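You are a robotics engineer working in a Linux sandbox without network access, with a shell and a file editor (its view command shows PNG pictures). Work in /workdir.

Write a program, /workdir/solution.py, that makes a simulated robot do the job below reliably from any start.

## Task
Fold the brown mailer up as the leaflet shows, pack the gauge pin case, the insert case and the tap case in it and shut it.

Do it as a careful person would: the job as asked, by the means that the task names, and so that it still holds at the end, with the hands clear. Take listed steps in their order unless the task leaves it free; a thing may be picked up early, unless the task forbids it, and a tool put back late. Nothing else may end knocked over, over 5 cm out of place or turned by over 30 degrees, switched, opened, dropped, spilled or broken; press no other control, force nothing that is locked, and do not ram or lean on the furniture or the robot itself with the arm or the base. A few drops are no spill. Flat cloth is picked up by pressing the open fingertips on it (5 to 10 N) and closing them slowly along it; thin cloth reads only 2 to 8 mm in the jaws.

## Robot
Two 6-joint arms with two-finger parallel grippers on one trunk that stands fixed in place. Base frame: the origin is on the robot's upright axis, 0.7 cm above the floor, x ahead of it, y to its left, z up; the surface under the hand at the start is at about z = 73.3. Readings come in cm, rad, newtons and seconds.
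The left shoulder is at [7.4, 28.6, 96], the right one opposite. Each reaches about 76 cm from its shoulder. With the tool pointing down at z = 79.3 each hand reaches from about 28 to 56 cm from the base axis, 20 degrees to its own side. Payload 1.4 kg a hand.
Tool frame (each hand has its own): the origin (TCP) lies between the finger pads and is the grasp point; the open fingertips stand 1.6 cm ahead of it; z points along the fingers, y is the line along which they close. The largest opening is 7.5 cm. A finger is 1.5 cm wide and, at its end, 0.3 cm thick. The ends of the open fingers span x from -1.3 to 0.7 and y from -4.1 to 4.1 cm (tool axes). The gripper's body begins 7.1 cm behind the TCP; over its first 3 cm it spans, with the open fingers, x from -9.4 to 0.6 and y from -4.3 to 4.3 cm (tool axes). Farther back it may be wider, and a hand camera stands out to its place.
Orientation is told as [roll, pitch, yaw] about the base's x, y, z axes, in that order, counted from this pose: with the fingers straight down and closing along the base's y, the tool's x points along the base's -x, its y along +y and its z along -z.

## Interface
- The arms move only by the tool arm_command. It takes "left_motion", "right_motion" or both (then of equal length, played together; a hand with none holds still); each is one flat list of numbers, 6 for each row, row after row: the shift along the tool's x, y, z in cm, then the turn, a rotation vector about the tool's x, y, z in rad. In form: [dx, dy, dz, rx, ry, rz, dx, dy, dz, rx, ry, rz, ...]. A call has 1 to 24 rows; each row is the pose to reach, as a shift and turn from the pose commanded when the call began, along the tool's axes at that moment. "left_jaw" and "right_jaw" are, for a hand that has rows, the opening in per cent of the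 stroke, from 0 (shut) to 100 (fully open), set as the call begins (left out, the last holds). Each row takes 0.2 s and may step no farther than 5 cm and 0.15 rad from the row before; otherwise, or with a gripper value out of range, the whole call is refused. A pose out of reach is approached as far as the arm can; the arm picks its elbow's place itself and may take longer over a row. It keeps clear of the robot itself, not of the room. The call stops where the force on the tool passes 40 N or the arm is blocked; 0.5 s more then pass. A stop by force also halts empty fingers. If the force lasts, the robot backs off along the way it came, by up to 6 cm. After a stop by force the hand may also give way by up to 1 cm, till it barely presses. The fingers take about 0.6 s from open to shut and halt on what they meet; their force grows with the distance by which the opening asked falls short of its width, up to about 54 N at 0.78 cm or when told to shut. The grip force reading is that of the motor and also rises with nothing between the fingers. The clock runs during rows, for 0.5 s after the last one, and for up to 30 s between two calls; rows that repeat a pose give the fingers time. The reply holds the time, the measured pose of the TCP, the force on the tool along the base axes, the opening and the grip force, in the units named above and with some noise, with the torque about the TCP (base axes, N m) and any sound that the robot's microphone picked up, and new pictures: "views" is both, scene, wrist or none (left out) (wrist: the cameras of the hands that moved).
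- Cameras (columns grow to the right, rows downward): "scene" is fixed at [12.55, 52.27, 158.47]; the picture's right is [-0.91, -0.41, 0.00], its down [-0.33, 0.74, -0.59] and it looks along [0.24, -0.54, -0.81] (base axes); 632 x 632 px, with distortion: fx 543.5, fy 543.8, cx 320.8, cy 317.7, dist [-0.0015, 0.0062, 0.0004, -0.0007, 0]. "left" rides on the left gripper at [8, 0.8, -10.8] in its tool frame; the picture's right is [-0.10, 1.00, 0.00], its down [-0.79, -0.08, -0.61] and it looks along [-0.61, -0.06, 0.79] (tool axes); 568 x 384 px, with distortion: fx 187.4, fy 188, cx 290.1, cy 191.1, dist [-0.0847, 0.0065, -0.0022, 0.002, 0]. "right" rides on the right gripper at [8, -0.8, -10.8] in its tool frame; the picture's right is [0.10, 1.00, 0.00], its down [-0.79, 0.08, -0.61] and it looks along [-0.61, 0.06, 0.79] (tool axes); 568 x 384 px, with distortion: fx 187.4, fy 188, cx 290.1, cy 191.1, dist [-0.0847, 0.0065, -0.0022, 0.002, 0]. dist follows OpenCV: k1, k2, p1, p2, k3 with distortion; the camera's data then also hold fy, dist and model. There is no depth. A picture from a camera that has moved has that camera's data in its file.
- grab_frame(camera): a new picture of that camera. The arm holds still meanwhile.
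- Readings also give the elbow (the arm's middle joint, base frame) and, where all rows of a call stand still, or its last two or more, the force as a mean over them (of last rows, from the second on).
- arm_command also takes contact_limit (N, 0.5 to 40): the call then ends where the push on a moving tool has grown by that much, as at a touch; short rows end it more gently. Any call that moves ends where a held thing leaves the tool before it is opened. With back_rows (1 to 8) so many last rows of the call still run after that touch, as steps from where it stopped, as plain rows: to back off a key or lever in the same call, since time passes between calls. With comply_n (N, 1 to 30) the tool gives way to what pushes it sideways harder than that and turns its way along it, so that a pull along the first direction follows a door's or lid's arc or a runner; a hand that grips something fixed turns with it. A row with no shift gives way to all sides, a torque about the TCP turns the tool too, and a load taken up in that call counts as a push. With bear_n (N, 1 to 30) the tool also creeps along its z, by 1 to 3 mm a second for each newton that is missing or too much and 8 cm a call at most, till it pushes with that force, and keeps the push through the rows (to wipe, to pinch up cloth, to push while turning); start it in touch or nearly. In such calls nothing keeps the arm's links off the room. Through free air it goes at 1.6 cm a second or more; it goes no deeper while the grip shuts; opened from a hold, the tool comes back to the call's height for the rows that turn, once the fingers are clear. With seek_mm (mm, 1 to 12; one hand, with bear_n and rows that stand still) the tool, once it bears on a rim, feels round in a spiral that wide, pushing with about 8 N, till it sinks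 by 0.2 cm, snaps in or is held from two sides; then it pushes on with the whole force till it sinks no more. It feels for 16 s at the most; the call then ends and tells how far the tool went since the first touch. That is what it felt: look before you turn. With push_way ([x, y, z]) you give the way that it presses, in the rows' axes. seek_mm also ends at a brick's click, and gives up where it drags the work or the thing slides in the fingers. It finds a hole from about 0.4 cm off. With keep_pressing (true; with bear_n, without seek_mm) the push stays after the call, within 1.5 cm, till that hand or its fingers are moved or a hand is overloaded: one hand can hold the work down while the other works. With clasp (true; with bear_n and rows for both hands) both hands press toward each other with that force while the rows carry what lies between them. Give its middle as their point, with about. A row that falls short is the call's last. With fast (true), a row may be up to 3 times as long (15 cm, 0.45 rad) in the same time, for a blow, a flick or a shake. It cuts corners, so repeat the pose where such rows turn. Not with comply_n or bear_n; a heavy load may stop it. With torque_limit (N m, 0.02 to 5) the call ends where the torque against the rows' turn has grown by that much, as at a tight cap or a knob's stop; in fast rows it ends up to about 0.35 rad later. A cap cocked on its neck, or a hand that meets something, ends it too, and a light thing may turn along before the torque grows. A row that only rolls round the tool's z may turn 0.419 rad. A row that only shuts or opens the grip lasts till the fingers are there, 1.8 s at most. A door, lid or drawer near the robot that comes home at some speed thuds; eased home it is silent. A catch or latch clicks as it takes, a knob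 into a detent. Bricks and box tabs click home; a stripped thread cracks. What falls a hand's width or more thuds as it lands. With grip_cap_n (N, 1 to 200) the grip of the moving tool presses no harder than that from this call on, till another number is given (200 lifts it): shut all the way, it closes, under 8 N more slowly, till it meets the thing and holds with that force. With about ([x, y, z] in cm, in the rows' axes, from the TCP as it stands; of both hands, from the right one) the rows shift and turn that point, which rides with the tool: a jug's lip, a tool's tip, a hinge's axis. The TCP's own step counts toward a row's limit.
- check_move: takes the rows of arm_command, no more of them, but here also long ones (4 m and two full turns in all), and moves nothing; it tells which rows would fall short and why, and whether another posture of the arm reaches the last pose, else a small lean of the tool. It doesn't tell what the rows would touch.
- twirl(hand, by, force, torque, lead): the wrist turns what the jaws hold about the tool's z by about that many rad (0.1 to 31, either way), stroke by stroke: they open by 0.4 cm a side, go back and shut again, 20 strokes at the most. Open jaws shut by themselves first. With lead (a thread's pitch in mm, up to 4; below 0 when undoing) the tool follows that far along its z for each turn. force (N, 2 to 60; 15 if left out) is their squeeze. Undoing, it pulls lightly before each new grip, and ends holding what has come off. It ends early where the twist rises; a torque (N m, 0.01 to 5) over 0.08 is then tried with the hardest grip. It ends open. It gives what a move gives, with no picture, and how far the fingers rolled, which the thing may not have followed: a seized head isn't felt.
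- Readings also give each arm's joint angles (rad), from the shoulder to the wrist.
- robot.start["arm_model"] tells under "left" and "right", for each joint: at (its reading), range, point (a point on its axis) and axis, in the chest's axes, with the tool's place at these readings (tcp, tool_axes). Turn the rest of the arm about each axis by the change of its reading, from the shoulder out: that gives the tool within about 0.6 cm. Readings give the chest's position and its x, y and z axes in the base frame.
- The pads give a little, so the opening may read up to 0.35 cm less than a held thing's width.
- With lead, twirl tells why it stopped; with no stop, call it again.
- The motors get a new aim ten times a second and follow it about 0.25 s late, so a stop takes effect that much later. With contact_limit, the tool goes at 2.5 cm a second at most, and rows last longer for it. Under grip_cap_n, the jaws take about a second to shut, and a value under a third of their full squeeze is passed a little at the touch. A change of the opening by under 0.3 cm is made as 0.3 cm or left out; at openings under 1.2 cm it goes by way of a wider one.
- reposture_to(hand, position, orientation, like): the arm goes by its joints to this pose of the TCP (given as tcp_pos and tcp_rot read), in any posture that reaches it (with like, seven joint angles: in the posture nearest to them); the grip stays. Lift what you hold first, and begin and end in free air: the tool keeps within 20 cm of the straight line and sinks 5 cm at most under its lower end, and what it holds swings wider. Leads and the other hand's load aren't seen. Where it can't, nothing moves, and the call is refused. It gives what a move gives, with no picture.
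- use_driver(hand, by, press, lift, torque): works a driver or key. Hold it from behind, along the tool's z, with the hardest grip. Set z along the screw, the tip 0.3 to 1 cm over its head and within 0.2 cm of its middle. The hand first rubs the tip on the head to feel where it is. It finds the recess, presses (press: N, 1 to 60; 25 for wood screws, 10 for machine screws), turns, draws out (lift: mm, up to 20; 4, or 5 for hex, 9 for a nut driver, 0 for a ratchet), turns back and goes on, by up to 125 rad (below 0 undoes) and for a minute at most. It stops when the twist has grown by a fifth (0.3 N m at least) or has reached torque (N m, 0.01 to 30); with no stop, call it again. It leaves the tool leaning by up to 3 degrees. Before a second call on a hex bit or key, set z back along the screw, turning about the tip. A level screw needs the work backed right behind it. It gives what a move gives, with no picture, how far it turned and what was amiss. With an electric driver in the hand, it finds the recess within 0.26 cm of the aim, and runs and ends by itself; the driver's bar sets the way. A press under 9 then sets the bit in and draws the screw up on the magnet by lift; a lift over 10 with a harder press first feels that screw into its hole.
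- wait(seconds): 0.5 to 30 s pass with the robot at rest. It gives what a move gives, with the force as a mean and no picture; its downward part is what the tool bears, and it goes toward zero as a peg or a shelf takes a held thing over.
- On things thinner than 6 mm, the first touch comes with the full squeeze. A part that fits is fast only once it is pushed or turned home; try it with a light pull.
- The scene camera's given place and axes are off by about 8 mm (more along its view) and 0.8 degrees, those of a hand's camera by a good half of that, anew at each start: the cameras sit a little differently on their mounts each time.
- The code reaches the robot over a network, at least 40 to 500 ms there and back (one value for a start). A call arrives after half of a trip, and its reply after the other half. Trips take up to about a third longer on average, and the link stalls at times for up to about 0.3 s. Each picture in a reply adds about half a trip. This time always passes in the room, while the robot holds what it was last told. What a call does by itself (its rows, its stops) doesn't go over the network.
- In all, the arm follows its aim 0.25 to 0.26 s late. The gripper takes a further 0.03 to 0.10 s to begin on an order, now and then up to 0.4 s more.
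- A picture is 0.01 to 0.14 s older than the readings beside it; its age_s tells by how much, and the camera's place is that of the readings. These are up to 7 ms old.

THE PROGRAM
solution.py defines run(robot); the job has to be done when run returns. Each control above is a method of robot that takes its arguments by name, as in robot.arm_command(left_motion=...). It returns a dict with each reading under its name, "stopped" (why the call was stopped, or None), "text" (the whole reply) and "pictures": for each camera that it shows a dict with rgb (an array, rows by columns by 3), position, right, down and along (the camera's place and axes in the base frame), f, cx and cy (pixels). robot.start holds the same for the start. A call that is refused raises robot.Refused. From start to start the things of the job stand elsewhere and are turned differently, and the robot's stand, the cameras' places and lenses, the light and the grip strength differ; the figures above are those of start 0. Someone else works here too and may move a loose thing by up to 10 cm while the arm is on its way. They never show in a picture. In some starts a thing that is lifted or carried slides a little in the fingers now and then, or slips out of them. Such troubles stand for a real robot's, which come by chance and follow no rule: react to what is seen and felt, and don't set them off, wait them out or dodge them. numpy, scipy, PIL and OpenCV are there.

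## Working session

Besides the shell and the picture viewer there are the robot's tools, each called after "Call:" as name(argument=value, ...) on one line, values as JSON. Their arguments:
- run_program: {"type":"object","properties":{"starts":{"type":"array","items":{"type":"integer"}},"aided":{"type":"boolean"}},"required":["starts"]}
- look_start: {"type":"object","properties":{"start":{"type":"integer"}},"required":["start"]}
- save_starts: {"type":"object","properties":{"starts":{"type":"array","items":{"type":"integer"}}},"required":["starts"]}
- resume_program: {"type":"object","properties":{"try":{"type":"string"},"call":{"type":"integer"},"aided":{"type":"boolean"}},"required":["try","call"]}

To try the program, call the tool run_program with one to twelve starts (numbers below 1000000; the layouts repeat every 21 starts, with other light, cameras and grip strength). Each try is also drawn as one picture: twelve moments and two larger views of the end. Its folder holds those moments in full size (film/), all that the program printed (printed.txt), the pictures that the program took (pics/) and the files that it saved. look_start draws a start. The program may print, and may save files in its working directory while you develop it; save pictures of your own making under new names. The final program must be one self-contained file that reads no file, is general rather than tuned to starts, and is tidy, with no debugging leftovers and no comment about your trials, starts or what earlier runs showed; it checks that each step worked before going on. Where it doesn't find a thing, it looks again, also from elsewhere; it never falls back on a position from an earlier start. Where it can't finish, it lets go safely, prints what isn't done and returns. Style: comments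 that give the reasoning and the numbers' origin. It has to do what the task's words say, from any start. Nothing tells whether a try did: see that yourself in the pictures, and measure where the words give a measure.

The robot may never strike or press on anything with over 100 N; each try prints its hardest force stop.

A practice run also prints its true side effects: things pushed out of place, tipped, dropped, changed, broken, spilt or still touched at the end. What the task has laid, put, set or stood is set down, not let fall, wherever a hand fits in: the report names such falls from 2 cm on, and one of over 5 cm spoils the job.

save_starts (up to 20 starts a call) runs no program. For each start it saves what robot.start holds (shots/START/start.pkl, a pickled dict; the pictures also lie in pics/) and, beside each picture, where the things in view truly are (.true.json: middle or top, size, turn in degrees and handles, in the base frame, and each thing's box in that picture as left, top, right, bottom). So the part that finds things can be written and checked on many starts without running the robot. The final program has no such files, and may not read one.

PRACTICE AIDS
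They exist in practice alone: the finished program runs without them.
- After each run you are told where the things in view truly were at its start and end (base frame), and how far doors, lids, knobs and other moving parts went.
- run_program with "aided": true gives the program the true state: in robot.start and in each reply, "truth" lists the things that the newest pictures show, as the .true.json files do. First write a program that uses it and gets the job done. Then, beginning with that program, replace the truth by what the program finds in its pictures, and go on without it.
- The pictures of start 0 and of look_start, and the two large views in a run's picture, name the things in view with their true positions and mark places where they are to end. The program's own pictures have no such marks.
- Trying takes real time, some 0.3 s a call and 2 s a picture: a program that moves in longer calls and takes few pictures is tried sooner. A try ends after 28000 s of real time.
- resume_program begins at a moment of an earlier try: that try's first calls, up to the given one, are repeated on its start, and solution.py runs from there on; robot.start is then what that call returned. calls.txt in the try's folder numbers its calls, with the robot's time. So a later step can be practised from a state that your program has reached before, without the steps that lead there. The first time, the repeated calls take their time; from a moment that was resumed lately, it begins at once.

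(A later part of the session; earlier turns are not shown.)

```bash
cd /workdir; cat src/e_plan.py
```

```text
# ------------------------------------------------------------------ planning

# A stroke of work is a list of keys: a hand's pose and opening, the mailer's shape by then, and
# the other hand's pose while it holds the mailer. A way to do a stroke names the working hand,
# and makes the keys for a given mailer.
Key = namedtuple("Key", "pose opening mailer hold", defaults=(None,))
Way = namedtuple("Way", "side make")

PLACES = np.array(list(itertools.product(np.arange(30, 55, 2.0), np.arange(-24, 25, 4.0),
                                         np.radians(np.arange(-210, 31, 10)))))


def ways(make, sides=SIDE, **choices):
    return [Way(side, partial(make, **dict(zip(choices, values))))
            for values in itertools.product(*choices.values()) for side in sides]


def sided_ways(make, side, **choices):
    return ways(partial(make, side=side), [side], **choices)


def stacked(keys):
    return np.array([key.pose.p for key in keys]), np.array([key.pose.R for key in keys])


def ease(cell, side, p, R):
    """How freely an arm passes through poses (..., K): its least room at the joints' limits
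    (0.1 rad counts 1) and at the chest (1 is 2 cm). A low fingertip must be over the bench."""
    q, room = joints_for(side, p, R)
    over_bench = np.where(p[..., 2] < cell.bench.z + 0.6, cell.bench.inward(p) - 4, 9)
    result = np.minimum(10 * room, over_bench).min(-1) - 9.0 * (abs(np.diff(q[..., 5])) > 2).any(-1)
    result, some = np.array(result), result > 0
    result[some] = np.minimum(result[some], chest_gap(arm_beads(side, q[some], 0)).min(-1) - 1)
    return result


def swept(side, keys):
    """The arm's beads at each key."""
    postures = joints_for(side, *stacked(keys))[0] if keys else []
    return [arm_beads(side, q, key.opening) for q, key in zip(postures, keys)]


def margin(cell, side, keys, first=FINGER_BEADS):
    """A stroke's least room to spare, from the bead `first` on. 1 is just enough, 3 plenty."""
    result = min(ease(cell, side, *stacked(keys)), 3)
    if result > 0:
        for spheres, key in zip(swept(side, keys), keys):
            # The beads stand out a little beyond the hand, and card may be brushed.
            result = min(result, 0.5 + 2 * cell.bench_gap(spheres[first:]), 1.7 + 2 * card_gap(spheres[first:], key.mailer),
                         gap_between(spheres, cell.obstacles["leaflet"]) - 1)
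    return result


def holding(keys):
    """The same stroke as the holding hand sees it."""
    return [Key(key.hold, 0.3, key.mailer) for key in keys if key.hold]


def working(keys):
    return [key for key in keys if key.pose]


def joint_margin(cell, side, keys):
    """The margin of both hands, between them, and between the mailer and the leaflet."""
    result, both = margin(cell, side, working(keys)), [key for key in working(keys) if key.hold]
    if both and result > 0:
        gaps = map(gap_between, swept(side, both), swept(OTHER[side], holding(both)))
        result = min(result, margin(cell, OTHER[side], holding(keys)), min(gaps) - ARM_GAP - 0.5)
    if result > 0:
        gaps = [card_gap(cell.obstacles["leaflet"], key.mailer) for key in keys]
        result = min(result, 1.5 + min(gaps) - min(gaps[0], 0.5))
    return result


def ranked(cell, options, mailer):
    """(margin, way) for the ways that will do, the best first."""
    rated = [(joint_margin(cell, way.side, way.make(mailer)), way) for way in options]
    return sorted((pair for pair in rated if pair[0] >= 1), key=lambda pair: -min(pair[0], 2.5))


def will_do(cell, options, mailer):
    return any(joint_margin(cell, way.side, way.make(mailer)) > 1.3 for way in options)


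def carried_to(mailer, places, points):
    """Where points that ride with the mailer come to lie for each of its places."""
    spin = turn((places[:, 2:] - mailer.place[2]) * UP)
    return (points - mailer.p * [1, 1, 0]) @ spin.transpose(0, 2, 1) + places[:, None] * [1, 1, 0], spin


def ease_at(cell, side, keys, places):
    if not keys:
        return 9
    p, R = stacked(keys)
    p, spin = carried_to(cell.mailer, places, p)
    return ease(cell, side, p, spin[:, None] @ R)


def outline_beads(mailer, places):
    points = carried_to(mailer, places, mailer.spread(EDGE_POINT[::6], EDGE_PANEL[::6]))[0]
    return np.concatenate([points, 0.5 + 0 * points[..., :1]], -1)


def standing_room(cell, mailer, places):
    """How well the mailer stays on the bench and off the leaflet at each place; 1 is enough."""
    room = cell.bench.inward(carried_to(mailer, places, mailer.point([BLANK_MIDDLE / 2]))[0][:, 0]) - 7.5
    if mailer.angles["back wall"] > 70:
        corners = carried_to(mailer, places, mailer.point(PANELS["floor"].outline))[0]
        room = cell.bench.inward(corners).min(-1) - 1.5
    return np.minimum(room, [gap_between(spheres, cell.obstacles["leaflet"][::6]) + 0.3
                             for spheres in outline_beads(mailer, places)])


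def arrange(cell, *strokes):
    """The best way to do the first stroke, with no case in its path. If there is none, the mailer
    is moved, to a place that suits the other strokes as well if that can be."""
    for attempt in range(16):
        mailer = cell.mailer
        here = ranked(cell, strokes[0], mailer)
        if here:
            way = here[cell.failures // 2 % len(here)][1]   # each way gets two tries
            side, keys = way.side, way.make(mailer)
            hands = [*swept(side, working(keys)), *swept(OTHER[side], holding(keys))]
            if make_room(cell, hands, [key.mailer for key in keys]):
                continue
            return way
        room = np.minimum(standing_room(cell, mailer, PLACES) + 1, 3)
        for options in strokes:
            some, best = room > 1, 0
            for way in options:
                keys = way.make(mailer)
                best = np.maximum(best, np.minimum(ease_at(cell, way.side, working(keys), PLACES[some]),
                                                   ease_at(cell, OTHER[way.side], holding(keys), PLACES[some])))
            room[some] = np.minimum(room[some], best)
        cost = norm((PLACES - mailer.place)[:, :2]) / 12 + abs(wrap(PLACES[:, 2] - mailer.place[2])) - 1.5 * room
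        order = [k for k in np.argsort(cost) if room[k] > 1.2]
        goal = next((PLACES[k] for k in order[:30] + order[30::5]
                     if all(will_do(cell, options, mailer.put(PLACES[k])) for options in strokes)), None)
        if goal is not None:
            (carry if mailer.angles["front wall"] > 70 else drag)(cell, goal)
        elif len(strokes) > 1:
            strokes = strokes[:-1]
        else:
            break
    raise Trouble("the mailer cannot be brought within reach")


def watching(cell, side, target, swing):
    """A pose high up, with the arm swung so many degrees inward, whose camera faces the target."""
    out = vec(cosd(swing), -SIDE[side] * sind(swing), 0)
    tip = SHOULDER * [1, SIDE[side], 0] + 32 * out + (cell.bench.z + 23) * UP
    sight = unit((target - tip) * [1, 1, 0])
    return Pose(tip, axes(0.25 * out + 0.25 * sight - UP, -sight - 0.7 * out))


def stand_by(cell, side, keys=(), target=None):
    """Takes an idle hand out of the way of the other hand's keys, to where it can watch."""
    others = np.vstack([cell.beads(OTHER[side]), *swept(OTHER[side], keys)])
    for swing in range(20, -70, -15):
        pose = watching(cell, side, cell.mailer.p if target is None else target, swing)
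        spheres = swept(side, [Key(pose, STROKE, None)])[0]
        if min([gap_between(spheres, others) - ARM_GAP - 2, cell.work_gap(spheres, cell.mailer)]
               + [cell.work_gap(spheres, key.mailer) for key in keys]) > 3:
            break
    if apart(pose, cell.pose(side))[0] > 2:
        cell.travel(side, pose)


def approach(cell, way, flap=None):
    """Brings a hand to its first key, and corrects it by what the cameras see from there, where they
    also tell a flap's angle best. Returns the keys for the mailer as it now lies."""
    before, keys = cell.mailer, way.make(cell.mailer)
    cell.travel(way.side, keys[0].pose, None if len(cell.arms[way.side].load) else keys[0].opening)
    look(cell, *[anywhere(flap, before.angles[flap] - 27, before.angles[flap] + 18)] if flap else [])
    if flap:
        keys = way.make(before.bent({flap: cell.mailer.angles[flap]}))
    fresh = way.make(cell.mailer)
    if apart(fresh[0].pose, keys[0].pose)[0] > 1.5:
        raise Trouble("the mailer is not where it was")
    cell.move({way.side: [fresh[0].pose]})
    cell.settle(way.side)
    return fresh


def follow(cell, side, keys, speed=4.0, **options):
    if not cell.move({side: [key.pose for key in keys]}, speed, **options):
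        raise Trouble(f"the {side} hand was stopped")


def withdraw(cell, side, far=3.0, opening=None):
    """Takes the load off a hand and draws it back along its fingers."""
    goal = cell.arms[side].goal
    if opening is not None:
        cell.move({side: [shifted(goal, 0)]}, 8)
        cell.grip(side, opening)
        cell.arms[side].anchor = None
    cell.move({side: [shifted(goal, 0), shifted(goal, -far * goal.R[:, 2])]}, 8)


def let_go(cell, side):
    withdraw(cell, side, 4, 2.6)


# Where the jaws pinch a long wall or its ear: how far along, and how steeply the fingers come in.
Grasp = namedtuple("Grasp", "panel along slant camera")


def grasp_pose(mailer, grasp, back=0.0, press=0.0, balance=0.0):
    """The hand on a wall. It presses the floor onto the bench `balance` in from that wall's crease."""
    s = 1 if "back" in grasp.panel else -1
    fingers = vec(-grasp.camera * cosd(grasp.slant), -s * sind(grasp.slant), 0)
    pose = mailer.pose(vec(grasp.along, s * (HALF_DEPTH + 3.4), 0) - back * fingers, fingers, (grasp.camera, 0, 0),
                       panel=grasp.panel)
    answer = mailer.point((np.clip(grasp.along, -9, 9), s * (HALF_DEPTH - balance), 0))
    return Pose(pose.p, pose.R, -press * UP, np.cross(answer - pose.p, -press * UP))


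def pinch(cell, side):
    if cell.grip(side, 0, grip_cap_n=200) < 0.12:   # card reads 0.26
        let_go(cell, side)
        raise Trouble(f"the {side} hand has missed the card")


def riding(pose, panel, before, after):
    """A pose that keeps its place on a panel while the mailer changes."""
    origin, M = before.frames[panel]
    return after.pose((pose.p - origin) @ M, pose.R[:, 2] @ M, pose.R[:, 0] @ M, panel=panel)


def squared(mailer):
    return mailer.bent({"front wall": 90})


def hold_keys(mailer, grasp):
    """The first keys of a two-handed stroke: the holder comes down on the front wall and sets it upright."""
    return [Key(None, 0, shape, grasp_pose(shape, grasp, back))
            for shape, back in ((mailer, 4), (mailer, 0), (squared(mailer), 0))]


def take_hold(cell, way):
    """The other hand pinches the front wall. Returns the way that is left for the working hand."""
    holder = OTHER[way.side]
    stand_by(cell, way.side, holding(way.make(cell.mailer)))
    keys = approach(cell, Way(holder, lambda mailer: [key._replace(opening=2.6) for key in holding(way.make(mailer))]))
    follow(cell, holder, keys[1:2])
    pinch(cell, holder)
    cell.arms[holder].anchor = keys[2].pose
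    follow(cell, holder, keys[2:3])
    cell.settle(holder, within=0.2)
    cell.tracker.assume({"front wall": 90}, 1.5)
    look(cell, shift=1.5)
    return Way(way.side, lambda mailer: working(way.make(mailer)))


# ------------------------------------------------------------------ moving the mailer

DRAG_PRESS = 8.0        # clearly more than the joints' friction
BENCH_FRICTION = 0.5
DRAG_SPOTS = [vec(x, y, HALF_CARD) for x, y in ((-19, 0), (19, 0), (-12.5, 0), (12.5, 0), (0, 0), (-6, -8), (6, -8),
                                                (-6, 8), (6, 8), (-6, 17), (6, 17), (0, 24))]


def upright(side, tip, push=(0, 0, 0)):
    """The hand pointing down with its camera toward its shoulder; far out it leans to reach."""
    out = (tip - SHOULDER * [1, SIDE[side], 1]) * [1, 1, 0]
    lean = np.clip((norm(out) - 36) * 1.5, 0, 50)
    return Pose(tip, axes(sind(lean) * unit(out) - cosd(lean) * UP, -out), vec(*push))


def drag_keys(side, mailer, places, spot):
    tips = carried_to(mailer, places, mailer.point([spot]))[0][:, 0]
    pushes = DRAG_PRESS * (BENCH_FRICTION * unit(np.gradient(tips, axis=0)) - UP)
    poses = [upright(side, tips[0] + 2 * UP), upright(side, tips[0]), upright(side, tips[0], -DRAG_PRESS * UP)]
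    poses += [upright(side, tip, push) for tip, push in zip(tips, pushes)]
    poses += [upright(side, tips[-1], -DRAG_PRESS * UP), upright(side, tips[-1]), upright(side, tips[-1] + 3 * UP)]
    return [Key(pose, 0, mailer.put(place)) for pose, place in zip(poses, [places[0]] * 3 + [*places] + [places[-1]] * 3)]


def legs_toward(cell, goal):
    """Rows of places that lead toward a goal and keep the mailer on the bench, the longest first."""
    mailer = cell.mailer
    start, end = mailer.point(BLANK_MIDDLE), mailer.put(goal).point(BLANK_MIDDLE)
    swing = wrap(goal[2] - mailer.place[2])
    least = min(standing_room(cell, mailer, mailer.place[None])[0] - 0.3, 0)
    detours = sorted(itertools.product((-8, -4, 0, 4, 8), (-12, -6, 0, 6, 12), [0]), key=norm)
    for limit, detour in [(2.4, detours[0]), *itertools.product((1.3, 0.9, 0.5, 0.0), detours)]:
        shares = np.linspace(0, 1, 6)[:, None]
        yaws = mailer.place[2] + np.clip(swing, -limit, limit) * shares
        places = start + (end + detour - start) * shares - turn(yaws * UP) @ BLANK_MIDDLE
        places[:, 2:] = yaws
        if standing_room(cell, mailer, places).min() >= least and norm((places[-1] - places[0]) * [1, 1, 15]) > 0.5:
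            yield places


def plan_drag(cell, goal):
    """The longest drag toward a place that two fingertips can make: its places, and both hands' keys."""
    mailer = cell.mailer
    spots = [spot for spot in DRAG_SPOTS if mailer.distance(mailer.point(spot)).min() < 0.1]
    for places in legs_toward(cell, goal):
        strokes = {side: [drag_keys(side, mailer, places, spot) for spot in spots] for side in SIDE}
        strokes = [[(keys, swept(side, keys)) for keys in strokes[side] if margin(cell, side, keys, TIP_BEADS) > 1]
                   for side in SIDE]
        pairs = [(norm(left[1].pose.p - right[1].pose.p), left, right)
                 for (left, own), (right, other) in itertools.product(*strokes)
                 if min(map(gap_between, own, other)) > ARM_GAP + 2]
        span, left, right = max(pairs, key=lambda pair: pair[0], default=(0, 0, 0))
        if span > 17:   # wide enough to turn the blank with little force
            return places, {"left": left, "right": right}
    raise Trouble("the blank cannot be dragged from where it lies")


def drag(cell, goal):
    places, strokes = plan_drag(cell, goal)
    if make_room(cell, [], [*map(cell.mailer.put, places)]):
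        return
    print('  drag',cell.mailer.place*[1,1,57.3],places[-1]*[1,1,57.3],'goal',goal*[1,1,57.3])
    for side in sorted(SIDE, key=lambda side: -gap_between(swept(side, strokes[side])[0], cell.beads(OTHER[side]))):
        cell.travel(side, strokes[side][0].pose, 0)
    look(cell)
    if norm((cell.mailer.place - places[0]) * [1, 1, 0]) + 20 * abs(wrap(cell.mailer.place - places[0])[2]) < 1.5:
        cell.move({side: [key.pose for key in keys] for side, keys in strokes.items()}, 7)
        cell.tracker.expect(cell.mailer.put(places[-1]), 2)
        look(cell, shift=4)
        tell(cell,f'dragged {cell.match:.2f}')


def carry_keys(mailer, places, lift, along, slant, camera):
    grasp = Grasp("front wall", along, slant, camera)
    shapes = [mailer, mailer, mailer, *map(mailer.put, places[1:]), *[mailer.put(places[-1])] * 2]
    course = [(4, 0), (0, 0), *[(0, lift)] * len(places), (0, 0), (4, 0)]
    return [Key(shifted(grasp_pose(shape, grasp, back), up * UP), 2.6, shape) for shape, (back, up) in zip(shapes, course)]


def carry(cell, goal):
    """Once the front wall stands, one hand slides the mailer by it. It chatters on the bench, which
    makes cases in it wander, so with those it goes slowly and with its front lifted."""
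    lift, speed = (1.5, 2) if cell.inside else (0, 8)
    for places in legs_toward(cell, goal):
        options = ways(partial(carry_keys, places=places, lift=lift), slant=(75, 60, 90), along=(-4, 4), camera=(-1, 1))
        for _, way in ranked(cell, options, cell.mailer)[:1]:
            if make_room(cell, swept(way.side, way.make(cell.mailer)), [*map(cell.mailer.put, places)]):
                return
            print('  carry',way.side,{k:v for k,v in way.make.keywords.items() if k!='places'},places[-1]*[1,1,57.3],'goal',goal*[1,1,57.3])
            stand_by(cell, OTHER[way.side], way.make(cell.mailer))
            keys = approach(cell, way)
            follow(cell, way.side, keys[1:2])
            pinch(cell, way.side)
            follow(cell, way.side, keys[2:-1], speed); hand(cell,way.side,'carried')
            let_go(cell, way.side)
            cell.tracker.expect(keys[-1].mailer, 2)
            look(cell, shift=3)
            tell(cell,f'carried {cell.match:.2f}')
            return
    raise Trouble("the mailer cannot be carried from where it stands")
```

```bash
cd /workdir; grep -h -E " (low|down)\b" runs/063_*/out.txt | cut -c1-150 | head -70; grep -n "def hand" -A8 dev/harness.py
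```

```text
    286 r low at [36.9 -6.1  3.2] err [ 0.  -0.2 -0.2] [-0. -0.  0.] F [ 0. -0.  1.] T [3. 6. 2.] w 4.52
    287 r down at [36.9 -6.   0.9] err [-0.  -0.1  0.7] [-0. -0.  0.] F [-0.  1.  6.] T [-9. 14.  3.] w 4.52
    518 r low at [5.  0.2 2. ] err [-0.3 -0.2 -0.2] [-1. -0.  0.] F [-6.  5. -4.] T [-0. -4. -7.] w 4.39
    520 r down at [5.3 0.5 1.5] err [-0.   0.1  0.3] [ 0. -0.  0.] F [-1. -2.  5.] T [-23.   7.   4.] w 4.39
    575 l low at [-2.   2.1  2.2] err [ 0.3 -0.3  0.2] [ 0. -0. -0.] F [-5. -4.  1.] T [ 6. -6.  3.] w 3.98
    577 l down at [-2.3  2.3  1.3] err [ 0.  -0.1  0.3] [-0.  0. -0.] F [ 1. -1.  3.] T [-10.  12.   5.] w 3.98
    633 r low at [-2.2 -2.4  1.5] err [-0.  -0.1 -0.4] [ 0. -0.  0.] F [-7.  1. -3.] T [-1. -2. -6.] w 2.55
    637 r down at [-2.3 -2.4  1.2] err [-0.1 -0.1  0.4] [-0.  0.  0.] F [ 1. -0.  2.] T [ 7. -8. -1.] w 2.55
    177 r low at [ 11.1 -39.2   3.2] err [-0.5 -0.1 -0.3] [-0.  1. -0.] F [ 4.  2. -4.] T [-1.  9.  7.] w 4.42
    179 r down at [ 11.4 -39.3   0.2] err [-0.2 -0.2 -0.1] [-0.  0. -0.] F [-0.  0.  4.] T [-10.  15.  -3.] w 4.4
    216 l low at [-33.1 -10.2   3.4] err [ 0.2 -0.2 -0.1] [-0. -0. -0.] F [1. 1. 2.] T [-7.  2.  8.] w 3.98
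    217 l down at [-33.2 -10.2   0.4] err [ 0.2 -0.2  0. ] [-0. -0. -0.] F [ 0. -0.  3.] T [-11.   4.   6.] w 3.98
    545 r low at [5.5 0.3 1.9] err [ 0.2 -0.1 -0.3] [-0. -0. -0.] F [-4.  2. -2.] T [ 3. -2. -4.] w 4.4
    547 r down at [5.2 0.2 1.3] err [-0.1 -0.2  0.1] [-1.  0.  0.] F [ 0. -1.  3.] T [-5. -7. -2.] w 4.4
    597 l low at [-2.3  2.4  2. ] err [-0. -0.  0.] [-0. -0. -0.] F [-5. -4. -0.] T [ 4. -8.  9.] w 3.98
    598 l down at [-2.3  2.4  1.1] err [-0.  -0.   0.2] [-0.  0. -0.] F [ 1. -1.  2.] T [-4.  5.  5.] w 3.98
    658 r low at [-2.6 -2.4  1.9] err [-0.4 -0.1 -0. ] [-0.  0. -0.] F [-7.  2. -2.] T [ 2. -1. -0.] w 2.52
    660 r down at [-2.3 -2.2  1.7] err [-0.1  0.1  0.7] [0. 0. 0.] F [-0. -0.  5.] T [ -1. -23.  -5.] w 2.52
    108 r low at [-40.2  24.5   3.2] err [ 0.6  0.2 -0.4] [ 0. -1.  0.] F [ 1.  0. -4.] T [-2.  6. -6.] w 4.39
    110 r down at [-40.7  24.2   0.5] err [ 0.  -0.1  0.2] [-0. -0. -0.] F [-0.  1.  3.] T [ 1. -9.  7.] w 4.39
    361 r low at [41.1 -4.5  3.5] err [-0.1  0.1 -0.1] [ 0.  0. -0.] F [-1. -0.  2.] T [-5.  6. 15.] w 2.57
    362 r down at [41.1 -4.6  0.4] err [-0.1  0.1  0. ] [ 0.  0. -0.] F [0. 1. 2.] T [-6.  6.  8.] w 2.57
    567 r low at [3.3 2.7 6.9] err [-2.   2.3  4.7] [ 7.  4. -0.] F [-4.  1.  8.] T [-1. 19. -6.] w 4.36
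    572 r down at [3.2 2.7 6.6] err [-2.1  2.3  5.4] [ 7.  4. -0.] F [ 4. -9. 19.] T [ 2. 42. -1.] w 4.36
    605 l low at [-22.9   4.9   3.4] err [ 0.1 -0.6 -0.3] [-1. -0. -0.] F [-0. -0. -5.] T [ 6. -1.  8.] w 4.39
    608 l down at [-23.2   6.2   1.3] err [-0.2  0.6  0.8] [ 1.  1. -0.] F [ 0. -1.  5.] T [-22.  -6.  -1.] w 4.36
    638 l low at [5.2 0.5 2.4] err [-0.1  0.1  0.2] [ 0. -0.  0.] F [-4. -5.  1.] T [  5.  -3. -12.] w 4.36
    639 l down at [5.4 1.  2. ] err [0.1 0.6 0.8] [ 1. -0.  0.] F [-2. -0.  5.] T [-19.   8.  -4.] w 4.36
    706 l low at [-2.2  2.3  2.1] err [ 0.1 -0.1  0.1] [-0.  0. -0.] F [-5. -4.  2.] T [ 6. -4.  5.] w 3.96
    707 l down at [-2.4  2.2  1. ] err [-0.1 -0.2 -0. ] [-0.  0. -0.] F [ 1. -1.  1.] T [-1.  8.  5.] w 3.99
    768 r low at [-2.5 -2.4  1.8] err [-0.3 -0.1 -0.2] [-0. -0.  0.] F [-12.   1.  -3.] T [  4. -10.  -1.] w 2.54
    770 r down at [-2.4 -2.   1.4] err [-0.2  0.3  0.5] [ 1.  1. -0.] F [ 3. -2.  4.] T [-2. -8. -4.] w 2.54
    232 r low at [30.5 41.2  3.2] err [ 0.4 -0.1 -0.3] [-0. -0. -0.] F [-5.  3. -3.] T [-6. -5.  8.] w 4.39
    234 r down at [30.3 41.1  0.2] err [ 0.1 -0.2 -0.1] [-0. -1. -0.] F [1. 1. 2.] T [-4. -7. 10.] w 4.39
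    392 r low at [45.3  9.4  3.5] err [ 0.1  0.1 -0.1] [ 0. -0.  0.] F [-0. -1.  2.] T [-4.  5.  7.] w 2.57
    393 r down at [45.2  9.3  0.4] err [ 0.1  0.  -0. ] [-0. -0.  0.] F [-0. -0.  2.] T [-2. -0.  5.] w 2.57
    614 r low at [5.2 0.3 1.9] err [-0.1 -0.1 -0.3] [-0.  0.  0.] F [-6.  3. -4.] T [-5. -3. -9.] w 4.39
    615 r down at [5.1 0.4 1.4] err [-0.2  0.   0.2] [-0.  0.  0.] F [ 1. -3.  3.] T [-1.  3.  0.] w 4.39
    640 l low at [-56.1 -16.3   3.3] err [-0.   0.1 -0.1] [ 1.  0. -0.] F [ 0. -0.  1.] T [-7.  2.  4.] w 4.12
    641 l down at [-56.  -16.3   1.1] err [0.1 0.1 1. ] [ 0.  0. -0.] F [-1.  0.  8.] T [-15.   0.  -3.] w 4.12
    685 l low at [-2.3  2.6  2. ] err [-0.   0.2  0.1] [0. 0. 0.] F [-5. -3.  1.] T [ 5. -2.  9.] w 3.99
    686 l down at [-2.4  2.6  1.2] err [-0.1  0.2  0.2] [0. 0. 0.] F [0. 1. 1.] T [-1.  8.  2.] w 3.99
    753 r low at [-2.6 -2.1  2. ] err [-0.4  0.2 -0. ] [ 0. -0. -0.] F [-6.  2. -3.] T [ 1. -6.  3.] w 2.54
    755 r down at [-2.6 -2.3  1.6] err [-0.4 -0.   0.6] [-0.  1.  0.] F [1. 0. 3.] T [-0. -6. -8.] w 2.54
    252 r low at [44.9 -5.7  3.3] err [ 0.2 -0.4 -0.3] [-0. -0. -0.] F [-1. -1.  2.] T [-7.  2. -0.] w 2.56
    255 r down at [44.7 -5.2  0.5] err [-0.   0.   0.1] [ 0.  0. -0.] F [-1. -0.  3.] T [-8. -8.  2.] w 2.56
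    544 r low at [45.3 -8.9  3.2] err [ 0.   0.1 -0.2] [-0.  0.  0.] F [ 1.  4. -3.] T [-6. -3. -8.] w 4.38
    545 r down at [45.4 -9.   0.3] err [0.1 0.1 0.1] [ 0. -0. -0.] F [-1. -0.  3.] T [-3. -5. -3.] w 4.38
    575 r low at [5.3 0.6 2.2] err [ 0.   0.2 -0.1] [ 0. -0. -0.] F [-6.  4. -4.] T [ 5. -7. -7.] w 4.39
    576 r down at [5.1 0.9 1.6] err [-0.2  0.5  0.3] [1. 0. 0.] F [-1. -1.  5.] T [-7. -4. -9.] w 4.39
    639 l low at [-2.3  2.3  2. ] err [ 0.  -0.1  0. ] [-0.  0. -0.] F [-5. -4.  1.] T [ 6. -5.  7.] w 3.97
    640 l down at [-2.3  2.2  1.1] err [-0.  -0.2  0.1] [-0. -0. -0.] F [ 1. -0.  5.] T [-24.  13.   8.] w 3.98
    698 r low at [-2.2 -2.5  1.4] err [-0.  -0.2 -0.4] [-0. -0.  0.] F [-11.   4.  -1.] T [  4. -17.  -1.] w 2.57
    703 r down at [-1.9 -2.3  1.1] err [ 0.3 -0.   0.3] [-0. -0.  0.] F [ 1. -2.  4.] T [  8. -15.  -3.] w 2.57
    100 r low at [-24.   51.6   3.4] err [ 0.1 -0.1 -0.2] [-0. -0. -0.] F [-3.  0. -5.] T [ 6. -5.  1.] w 4.38
    101 r down at [-24.1  51.5   0.2] err [ 0.1 -0.2 -0.2] [-0. -0. -0.] F [-0. -0.  2.] T [10. -5.  4.] w 4.38
    188 r low at [33.4 52.   3.4] err [ 0.2  0.1 -0.2] [-0. -1. -1.] F [-0.  0.  3.] T [-4. -8.  3.] w 2.55
    190 r down at [33.2 51.8  0.4] err [ 0.  -0.1  0.1] [ 0. -0.  0.] F [1. 1. 3.] T [ -8. -10.  -8.] w 2.55
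    588 r low at [3.  2.6 7. ] err [-2.3  2.3  4.8] [6. 4. 0.] F [-4. -3. 11.] T [-16.   8.  -5.] w 4.36
    593 r down at [2.5 3.6 6.6] err [-2.8  3.2  5.4] [ 8.  5. -0.] F [ 4. -6. 18.] T [-27.  14.  16.] w 4.38
    63 r low at [25.  33.9  3.4] err [-0.  -0.1 -0.1] [-0. -0.  0.] F [-2.  1.  2.] T [-4. -5. -5.] w 2.57
    64 r down at [25.  33.8  0.3] err [ 0.  -0.1  0. ] [-0. -0.  0.] F [0. 1. 3.] T [-13. -10.  -2.] w 2.57
    293 r low at [28.5 10.3  3.8] err [-0.2 -0.1  0.2] [-0.  0. -0.] F [-1. -6.  0.] T [-8. -3. -4.] w 4.37
    294 r down at [28.6 10.5  0.7] err [-0.1  0.1  0.3] [-0.  0.  0.] F [-1.  0.  1.] T [-11.  -4.  -5.] w 4.37
    352 r low at [28.9  9.5  3.2] err [ 0.1  0.1 -0.4] [ 0. -0.  0.] F [-0.  2. -4.] T [-7.  8. -2.] w 4.37
    355 r down at [28.9  9.6  0.5] err [0.2 0.2 0.1] [ 0. -0. -0.] F [-1.  1.  2.] T [-5.  6.  2.] w 4.37
    374 r low at [29.   9.5  3.4] err [ 0.2 -0.  -0.1] [ 0.  0. -1.] F [ 0. -6.  0.] T [-7.  2.  5.] w 4.37
    375 r down at [29.  10.1  0.7] err [0.1 0.6 0.4] [ 1. -0. -0.] F [ 1. -0.  0.] T [-6.  8.  4.] w 4.37
    397 r low at [28.9  9.5  3.3] err [ 0.1 -0.1 -0.3] [-1.  0.  0.] F [1. 0. 1.] T [-5.  6.  6.] w 4.37
    398 r down at [28.9  9.5  0.4] err [ 0.1 -0.   0. ] [-0.  0.  0.] F [1. 1. 3.] T [1. 9. 6.] w 4.37
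34:def hand(c,h,tag=''):
35-    M=c.mailer; p=c.pose(h); g=c.arms[h].goal
36-    print('   ',c.robot.n,h[0],tag,'at',((p.p-M.p)@M.R).round(1),'err',((p.p-g.p)@M.R).round(1),np.degrees(turn_of(p.R@g.R.T)@M.R).round(0),'F',(c.arms[h].force@M.R).round(0),'T',(np.array(c.reply[h+'_torque'])@M.R*100).round(0),'w',c.arms[h].opening)
37-def tellcase(c,n):
38-    t=c.robot.T.get(n,{}); k=c.cases[n]; M=c.mailer; m=c.robot.T.get('brown mailer',{})
39-    loc=lambda p,o,y:((np.array(p)-o)@turn(np.radians(y)*UP)).round(1)
40-    print('  cs',c.robot.n,n[:5],f'{getattr(c,"cmatch",0):.2f}',k.p[:2].round(1),round(np.degrees(k.yaw))%180,'|',t.get('centre'),t.get('yaw',0)%180,t.get('tilt'),*([loc(k.p,M.p,np.degrees(M.place[2])),loc(t['centre'],m['centre'],m['yaw'])] if t and m and in_box(M,k.p) else []))
41-def snap(c,tag='',*cams):
42-    if globals().get('SNAP'): c.views(*(cams or ['scene'])); tell(c,tag)
```

```bash
cd /workdir; cat src/d_survey.py
```

```text
# ------------------------------------------------------------------ finding things

PLAN = np.stack(np.meshgrid(np.arange(0, 96.0), np.arange(-70, 71.0), indexing="ij"), -1)


def from_above(tracker, views, paint, height=0.0):
    """A plan of the bench at 1 cm a cell: the mean over the views of paint(view), where they see it."""
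    points = np.dstack([PLAN, np.full(PLAN.shape[:2], tracker.bench.z + height)])
    total, count = 0.0, 0.5
    for view in views:
        tracker.aim(view)
        uv = view.project(points)
        seen = sample(view.clear, uv / GRID) * (unit(points - view.p) @ view.R[:, 2] > 0.4)
        total, count = total + seen * sample(np.float32(paint(view)), uv), count + seen
    return np.float32(total / count)


def find_blank(tracker, views):
    """x, y and yaw of the flat blank: its outline is tried at every place and turn."""
    plan = from_above(tracker, views, lambda view: 2 * view.card * (view.light > 4.4) - 1)
    found = []
    for yaw in np.radians(np.arange(0, 360, 3)):
        shape = np.zeros((71, 71), np.float32)
        for panel in PANELS.values():
            cv2.fillPoly(shape, [np.int32(np.round((panel.outline @ turn(yaw * UP).T)[:, 1::-1] + 35))], 1)
        match = cv2.filter2D(plan, -1, 2 * shape - cv2.dilate(shape, np.ones((7, 7))), borderType=cv2.BORDER_CONSTANT)
        found.append((match.max(), *PLAN.reshape(-1, 2)[match.argmax()], yaw))
    return max(found)[1:]


def find_bench_edge(tracker, views):
    """The near edge is the line along which all views get darker toward the robot.
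    Lines on the floor show at a different place in each view."""
    y = np.arange(-40, 41.0)
    edge, slope = (grid.reshape(-1, 1) for grid in np.meshgrid(np.arange(12, 46, 0.5), np.arange(-0.3, 0.3, 0.015)))
    line = np.stack(np.broadcast_arrays(edge + slope * y, y, tracker.bench.z), -1)
    step = 0.0
    for view in views:
        tracker.aim(view)
        behind, before = view.project(line + [1, 0, 0]), view.project(line - [1, 0, 0])
        seen = sample(view.clear, before / GRID) * (sample(view.vote, behind / GRID) < -0.9)
        seen *= (sample(view.light, behind) > 4.6) & (unit(line - view.p) @ view.R[:, 2] > 0.4)
        step += (seen * np.clip(sample(view.light, behind) - sample(view.light, before) - 0.08, -0.2, 0.2)).sum(1)
    tracker.bench.edge, tracker.bench.slope = edge[step.argmax(), 0], slope[step.argmax(), 0]


def mailer_masks(mailer, view, level):
    """Where a view shows the mailer, with a margin of a few pixels; and where it hides what lies at a level."""
    rays = view.rays(view.pixels)
    depth = card_hits(mailer, view.p, rays.reshape(-1, 3))[0].reshape(view.clear.shape)
    return [cv2.dilate(np.float32(depth < far), np.ones((3, 3))) for far in (np.inf, norm(view.on_level(rays, level) - view.p))]


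def find_leaflet(cell, view):
    """The bench is smooth, so the leaflet is the largest patch of lines behind the blank."""
    lines = abs(cv2.GaussianBlur(view.light, (0, 0), 0.8) - cv2.GaussianBlur(view.light, (0, 0), 3)) > 0.025
    plan = from_above(cell.tracker, [view], lambda _: cv2.blur(np.float32(lines), (5, 5))) > 0.25
    spots = np.dstack([PLAN, np.full(PLAN.shape[:2], cell.bench.z)])
    plan &= cell.bench.holds(PLAN) & (cell.bench.inward(PLAN) > 30) & (cell.mailer.distance(spots).min(-1) > 2)
    count, labels = cv2.connectedComponents(np.uint8(plan))
    sizes = np.bincount(labels[plan], minlength=count)
    sheet = np.zeros(plan.shape, np.uint8)
    if sizes.max() > 110:   # more than a case covers
        cv2.fillConvexPoly(sheet, cv2.convexHull(np.argwhere(labels == sizes.argmax())[:, ::-1]), 1)
    sheet = np.maximum.accumulate(sheet, 0)
    cell.free = cell.bench.holds(PLAN + [2, 0]) & (cv2.dilate(sheet, np.ones((3, 3))) == 0)
    rim = spots[(sheet > cv2.erode(sheet, np.ones((3, 3)))) & (PLAN.sum(-1) % 3 == 0) & (PLAN[..., 0] < 85)]
    # It leans back by some 30 degrees; the beads stand a little steeper than that.
    cell.obstacles["leaflet"] = beads(rim + [3, 0, 0], rim + [14, 0, 24], 6, 3.0).reshape(-1, 4)


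# Each case's size, and how much a pixel has its colour (about 1): green, orange and purple.
Kind = namedtuple("Kind", "size tint")
CASES = {"gauge pin case": Kind(vec(7.4, 4.4, 1.7), lambda view: (np.minimum(view.yellow, 0) - view.red) / 0.32),
         "insert case": Kind(vec(9.8, 4.0, 1.6), lambda view: (view.red + np.minimum(view.yellow, 0)) / 0.3),
         "tap case": Kind(vec(10.4, 2.6, 1.6), lambda view: (np.minimum(view.red, 0) - view.yellow) / 0.4)}
Case = namedtuple("Case", "p yaw")   # p is the middle of its underside
# How much each pixel looks like the case or its label, is open to view, and looks like another case.
Sighting = namedtuple("Sighting", "view paint open_to others")


def case_beads(name, case):
    length, width, height = CASES[name].size
    local = np.vstack([beads((0.9 - length / 2, y, height / 2), (length / 2 - 0.9, y, height / 2), 6, 1.0)
                       for y in (0.9 - width / 2, width / 2 - 0.9)])
    return np.c_[case.p + local[:, :3] @ turn(case.yaw * UP).T, local[:, 3]]


def in_box(mailer, point):
    return (abs((point - mailer.p) @ mailer.R)[:2] < (HALF_WIDTH, HALF_DEPTH)).all()


def note_case(cell, name, case):
    """Remembers where a case lies; if that is in the mailer, also in the floor's axes."""
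    mailer = cell.mailer
    cell.cases[name], cell.obstacles[name] = case, case_beads(name, case)
    cell.inside.pop(name, None)
    if in_box(mailer, case.p):
        cell.inside[name] = Case((case.p - mailer.p) @ mailer.R, case.yaw - mailer.place[2])


def sighting(cell, view, name, level):
    """What a view shows of a case whose top is at the given level."""
    cell.tracker.aim(view)
    card, hidden = mailer_masks(cell.mailer, view, level)
    tints = {other: kind.tint(view) for other, kind in CASES.items()}
    # Card is a little red too, and more so in deep shade. Over the mailer only what is redder counts.
    shade = np.clip((4.1 - view.light) / 0.5, 0, 1.5)
    tints["insert case"] -= cv2.resize(card, view.light.shape[::-1]) * (0.9 + shade)
    paints = {other: np.float32(np.clip(tint, 0, 1) * (view.light > 2.6)) for other, tint in tints.items()}
    paint = paints.pop(name)
    rims = cv2.findContours(np.uint8(paint > 0.5), cv2.RETR_EXTERNAL, cv2.CHAIN_APPROX_SIMPLE)[0]
    within = cv2.fillPoly(0 * paint, [cv2.convexHull(rim) for rim in rims], 0.9)
    label = cv2.erode(within, np.ones((3, 3))) * (view.light > 4.3)
    return Sighting(view, np.maximum(paint, label), view.clear * (1 - hidden), np.maximum(*paints.values()))


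def fit_case(name, sightings, near, known):
    """The best fit of a case's outline within 4 cm of a spot, and how much of the outline was found.
    What the pictures leave open is settled by where the case was known to be."""
    length, width, height = CASES[name].size
    ticks = [(vec(t * length, s * width / 2, 0), vec(0, s, 0)) for t in np.linspace(-0.45, 0.45, 10) for s in (-1, 1)]
    ticks += [(vec(s * length / 2, t * width, 0), vec(s, 0, 0)) for t in np.linspace(-0.3, 0.3, 5) for s in (-1, 1)]
    rng = np.random.default_rng(0)
    tries = near * [1, 1, 0] + rng.uniform(-1, 1, (2500, 3)) * (4, 4, np.pi / 2)
    for gap in (1.0, 0.6, 0.4, 0.3):
        R, middle = turn(tries[:, 2:] * UP), tries * [1, 1, 0] + near * UP
        point, outward = (np.array(part) @ R.transpose(0, 2, 1) for part in zip(*ticks))
        point += middle[:, None]
        score, weight = -0.25 * np.minimum(norm(middle - known), 4), 8.0
        for view, paint, open_to, others in sightings:
            # The outline runs along the foot of the sides that face the camera, else along their top.
            # Another case can hide only the foot. A view counts less where a pixel covers over 6 mm.
            facing = dot(outward, view.p - point)[..., None] > 0
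            edge = point + height * UP * ~facing
            inner, outer = view.project(edge + 0.25 * (facing * UP - outward)), view.project(edge + gap * outward)
            seen = sample(view.clear, inner / GRID) * sample(open_to, outer / GRID)
            seen *= (1 - facing[..., 0] * sample(others, outer)) * min(0.6 / view.footprint(near), 1)
            score += (seen * (sample(paint, inner) - sample(paint, outer))).sum(-1)
            weight += seen.sum(-1)
        order = np.argsort(-score)[:12]
        best, match = tries[order], (score / weight)[order[0]]
        tries = np.r_[best, np.repeat(best, 30, 0) + rng.normal(0, gap / 3, (360, 3)) * [1, 1, 0.2]]
    return Case(vec(*best[0, :2], near[2]), best[0, 2]), match


def find_case(cell, views, name):
    """Looks for a case where it was, and where its colour shows most. False if it isn't seen well."""
    height = CASES[name].size[2]
    sightings = {view: sighting(cell, view, name, cell.bench.z + height) for view in views}
    plan = from_above(cell.tracker, views, lambda view: cv2.blur(sightings[view].paint ** 2, (5, 5)), height / 2)
    plan = cv2.GaussianBlur(plan * cell.free, (0, 0), 2.0)
    peaks = (plan == cv2.dilate(plan, np.ones((7, 7)))) & (plan >= 0.15 * plan.max())
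    spots = [vec(*spot, cell.bench.z) for spot in PLAN[peaks][np.argsort(-plan[peaks])[:3]]]
    known = vec(*cell.cases[name].p[:2], cell.bench.z) if name in cell.cases else spots[0]
    fits = [fit_case(name, sightings.values(), spot + 2 * HALF_CARD * in_box(cell.mailer, spot) * UP, known)
            for spot in [known] + [spot for spot in spots if norm(spot - known) > 2]]
    case, match = max(fits, key=lambda fit: fit[1])
    cell.cmatch = match #dbg
    if match > 0.2:
        note_case(cell, name, case)
    return match > 0.2


def survey(cell):
    """Finds the flat blank, and uses it as a chart to measure the errors of arms and cameras."""
    tracker = cell.tracker
    tracker.begin()
    for side in sorted(SIDE, key=lambda side: -SIDE[side] * cell.pose(side).p[1]):
        cell.travel(side, Pose(*chain(side, PARKED)[:2]), STROKE)
    rounds = [cell.views()]
    tracker.grey = {view.name: view.grey for view in rounds[0]}
    for z, x, tip in (((0, -0.3, -1), (0, 1, 0), (38, 12, 12)), ((0.7, -0.4, -1), (0, 1, 0), (34, 12, 14)),
                      ((0.3, -0.8, -1), (-1, 0, 0), (40, 11, 12)), ((0.3, -0.2, -1), (-1, 0.6, 0), (44, 12, 9))):
        for side, s in SIDE.items():
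            flip = vec(1, s, 1)
            cell.travel(side, Pose(tip * flip + cell.bench.z * UP, axes(z * flip, x * flip)))
        rounds.append(cell.views(*SIDE))
    for k, side in enumerate(SIDE):
        mounts = [tracker.find_fingertips(views[k], cell.arms[side].opening) for views in rounds]
        mounts = [mount for mount in mounts if mount is not None]
        if mounts:
            tracker.reset(tracker.AT[side + "_mount"][:3], np.median(mounts, 0), 0.06)
    every = sum(rounds, [])
    tracker.reset(tracker.AT["place"], find_blank(tracker, every), [2, 2, 0.1])
    for views in rounds:
        for view in views[:2]:
            tracker.moved_to(view.name, view.q)
        cell.match = tracker.fit(views[:2], WIDEST if views is rounds[0] else WIDE); print('  round',round(cell.match,2))
        if cell.match < 0.6 - 0.03 * cell.failures:
            raise Trouble("the blank was not seen well, or has been moved meanwhile")
    scene = rounds[0][2]
    tracker.fit([scene], WIDEST)
    find_bench_edge(tracker, every)
    find_leaflet(cell, scene)
    for name in CASES:
        find_case(cell, every, name)
    cell.surveyed = True
    tell(cell,'survey'); print('  edge',cell.bench.edge,round(cell.bench.slope,2),'leaflet',cell.obstacles['leaflet'][:,0].min(initial=99)-3); [tellcase(cell,n) for n in cell.cases]


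WIDE = (2.5, 1.5, 1.0, 0.6, 0.4, 0.25, 0.25)
WIDEST = (9.0, *WIDE)


def anywhere(crease, low, high):
    return [{crease: angle} for angle in np.arange(low, high + 1, 3.0)]


def look(cell, *doubts, shift=0.4):
    """Brings the mailer's state up to date. It may have slid by `shift`, and each doubt lists the
    settings that some creases may have. Where it isn't there, it is sought farther afield."""
    tracker, views = cell.tracker, cell.views()
    steady = ~swinging(name for folds in doubts for name in folds[0])
    before, results = (tracker.x, tracker.P), []
    for reach, swing in ((shift, 0.1 * shift), (13, 0.8)):
        tracker.x, tracker.P = before[0].copy(), before[1].copy()
        tracker.refresh()
        place = tracker.search_place(views, reach, swing, steady) if reach >= 1 else tracker.part("place")
        tracker.reset(tracker.AT["place"], place, min(reach, 2) * vec(1, 1, 0.08))
        for folds in doubts:
            tracker.choose(views, folds)
        results.append((tracker.fit(views, WIDE[1 + (reach < 1):]), tracker.x, tracker.P))
        if results[-1][0] > 0.6:
            break
    cell.match, tracker.x, tracker.P = max(results, key=lambda result: result[0])
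    tracker.refresh()
    for name, case in list(cell.inside.items()):
        note_case(cell, name, Case(cell.mailer.point(case.p), case.yaw + cell.mailer.place[2]))
    return views
```

```bash
cd /workdir; d=$(ls -d runs/063_start107*); ls $d; grep -n -B14 -A16 "572 r down" $d/out.txt | cut -c1-210; d=$(ls -d runs/063_start113*);  grep -n -B12 -A6 "593 r down" $d/out.txt | cut -c1-210
```

```text
calls.txt
film
film.png
log.pkl
marks.pkl
out.txt
pics
printed.txt
solution.py
112-    526 r  at [ 7.4 -0.8  3.1] err [-0.4  0.2 -0.1] [0. 0. 0.] F [ 3. -5.  4.] T [-3. -2.  2.] w 4.52
113-    527 r  at [ 8.2 -0.6  3. ] err [-0.4  0.4  0.2] [0. 0. 0.] F [-4.  4.  0.] T [ -6.  -2. -11.] w 2.9
114-    528 r  at [ 8.8 -0.7  3.2] err [-0.5  0.3 -0.1] [-0.  2. -0.] F [-4.  4. -2.] T [-2. 42. -5.] w 1.82
115-  !! 529 None heard: click, click
116-    529 r  at [ 9.5 -0.8  3.3] err [-0.   0.2  0.1] [-1.  1. -0.] F [ 7. -3. 10.] T [ 18. 181.   1.] w 1.29
117-    530 r  at [ 9.1 -0.8  3.5] err [-0.4  0.2  0.2] [-0.  1.  0.] F [-3.  4. -2.] T [ -5. -11.  -0.] w 2.38
118-    531 r  at [ 9.3 -1.3  8.4] err [-0.2 -0.3 -0.1] [-1.  1.  0.] F [ 0. -2. -3.] T [12.  1.  0.] w 3.0
119-  >> 537 0.88 [42.7  5.  73.5] -89 | 42.8 4.7 73.4 -89.0 0 FW=91/90 BW=89/89? RFE=92/90 RBE=89/90 ROW=89/90 RWT=86/84 RIW=93/96 RLW=-8/-8 LFE=84/90? LBE=89/90 LOW=89/90 LWT=86/83 LIW=93/96
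120-== MARK 537 lock the right side wall t 902.0 cpu 49
121-  pack {'name': 'gauge pin case', 'slant': 33, 'side': 'right', 'yaw': -90}
122-  pick gauge pin case right {'slant': 33, 'flip': 3.141592653589793, 'tilt': 0, 'room': 2.6}
123-  cs 543 gauge 0.76 [ 54.5 -36.8] 173 | [54.1, -37.2, 74.1] 172.0 0
124-    550 r gripped 16.8 at [42.2 10.8  0.7] err [0.1 0.1 0.2] [ 0. -0. -0.] F [-0. -1.  3.] T [-7.  0.  4.] w 4.39
125-    567 r low at [3.3 2.7 6.9] err [-2.   2.3  4.7] [ 7.  4. -0.] F [-4.  1.  8.] T [-1. 19. -6.] w 4.36
126:    572 r down at [3.2 2.7 6.6] err [-2.1  2.3  5.4] [ 7.  4. -0.] F [ 4. -9. 19.] T [ 2. 42. -1.] w 4.36
127-  inspect left {'height': 25, 'roll': 150}
128-  in 581  gau [12.5 -0.3] 95 ins [-24.2 -11.2] 70 tap [50.9 -5.3] 80
129-== MARK 581 pack the gauge pin case t 978.8 cpu 51
130-  >> 585 recovered 0.75 [46.  14.2 73.5] -91 | 46.3 13.8 73.4 -92.0 0 FW=90/90 BW=89/90 RFE=92/90? RBE=89/90? ROW=89/90 RWT=86/84 RIW=93/95 RLW=-8/-8 LFE=84/90? LBE=89/90? LOW=89/90 LWT=86/83 LIW=93/96
131-  pick gauge pin case left {'slant': 35, 'flip': 3.141592653589793, 'tilt': -13, 'room': 0.7}
132-  cs 590 gauge 0.74 [45.6  1.6] 5 | [45.6, 1.3, 74.1] 3.0 0
133-    596 l gripped 16.1 at [12.6 -0.1  1. ] err [-0.  0.  0.] [0. 0. 0.] F [-2. -1.  3.] T [-8.  3. -6.] w 4.55
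134-    605 l low at [-22.9   4.9   3.4] err [ 0.1 -0.6 -0.3] [-1. -0. -0.] F [-0. -0. -5.] T [ 6. -1.  8.] w 4.39
135-    608 l down at [-23.2   6.2   1.3] err [-0.2  0.6  0.8] [ 1.  1. -0.] F [ 0. -1.  5.] T [-22.  -6.  -1.] w 4.36
136-  cs 611 gauge 0.76 [52.8 37.4] 9 | [53.3, 36.6, 74.1] 8.0 0
137-  pack {'name': 'gauge pin case', 'slant': 33, 'side': 'left', 'yaw': -90}
138-  pick gauge pin case left {'slant': 33, 'flip': 3.141592653589793, 'tilt': 0, 'room': 2.6}
139-  cs 614 gauge 0.77 [53.  37.5] 10 | [53.3, 36.6, 74.1] 8.0 0
140-    621 l gripped 16.8 at [-23.4   6.4   0.5] err [ 0.1 -0.2  0. ] [ 0. -0. -0.] F [ 1. -2.  3.] T [-5.  3.  8.] w 4.39
141-    638 l low at [5.2 0.5 2.4] err [-0.1  0.1  0.2] [ 0. -0.  0.] F [-4. -5.  1.] T [  5.  -3. -12.] w 4.36
142-    639 l down at [5.4 1.  2. ] err [0.1 0.6 0.8] [ 1. -0.  0.] F [-2. -0.  5.] T [-19.   8.  -4.] w 4.36
109-    552 r  at [ 9.4 -1.3  3.2] err [ 0.1 -0.3 -0.1] [-1. -0. -0.] F [ 3. -3. -1.] T [-16.  17.  -1.] w 1.52
110-  !! 553 None heard: click, click
111-    553 r  at [ 9.5 -1.5  2.7] err [ 0.1 -0.5 -0.5] [-2.  2. -1.] F [ 6. -2. 12.] T [-20. 217.  19.] w 1.54
112-    554 r  at [ 9.7 -1.5  3. ] err [ 0.3 -0.5 -0.3] [-1. -0.  0.] F [-4.  4. -2.] T [ -3. -10.   6.] w 2.49
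113-    555 r  at [ 9.9 -1.7  8.1] err [ 0.5 -0.7 -0.4] [-2. -1.  0.] F [-1.  1. -4.] T [ 9. -3. -1.] w 2.99
114-  >> 561 0.82 [42.2 -0.1 74.5] -90 | 43.6 0.7 74.2 -89.0 0 FW=91/90 BW=89/89 RFE=82/90 RBE=91/90 ROW=88/90 RWT=86/92 RIW=93/87 RLW=-5/-5 LFE=89/90? LBE=88/90 LOW=89/90 LWT=86/82 LIW=93/97
115-== MARK 561 lock the right side wall t 917.9 cpu 54
116-  pack {'name': 'gauge pin case', 'slant': 33, 'side': 'right', 'yaw': -90}
117-  pick gauge pin case right {'slant': 33, 'flip': 3.141592653589793, 'tilt': 0, 'room': 2.6}
118-  cs 568 gauge 0.76 [ 51.6 -36.9] 170 | [54.4, -35.9, 74.9] 171.0 0
119-    572 r gripped 19.6 at [36.7 10.   0.7] err [-0.1  0.3  0.2] [ 1. -0.  0.] F [-0. -1.  3.] T [-5. -1. -4.] w 4.36
120-    588 r low at [3.  2.6 7. ] err [-2.3  2.3  4.8] [6. 4. 0.] F [-4. -3. 11.] T [-16.   8.  -5.] w 4.36
121:    593 r down at [2.5 3.6 6.6] err [-2.8  3.2  5.4] [ 8.  5. -0.] F [ 4. -6. 18.] T [-27.  14.  16.] w 4.38
122-  inspect right {'height': 25, 'roll': 30}
123-  !! 599 None right hand out of reach, approached as far as the arm can: row 7 (row 7: the arm would meet the other arm; short by 1.4 cm and 0.035 rad)
124-pack the gauge pin case: the right hand was stopped on its way
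125-TROUBLE 13 ['carry_out', 'pack', 'inspect', 'travel']
126-  >> 605 recovered 0.73 [44.1  7.7 74.4] -91 | 45.4 8.6 74.2 -89.0 0 FW=90/90 BW=89/90 RFE=81/90 RBE=91/90? ROW=88/90 RWT=86/93 RIW=93/86 RLW=-5/-5 LFE=89/90? LBE=88/90? LOW=89/90 LWT=86/82 LIW=93/97?
127-  pick gauge pin case left {'slant': 42, 'flip': 3.141592653589793, 'tilt': 0, 'room': 2.6}
```

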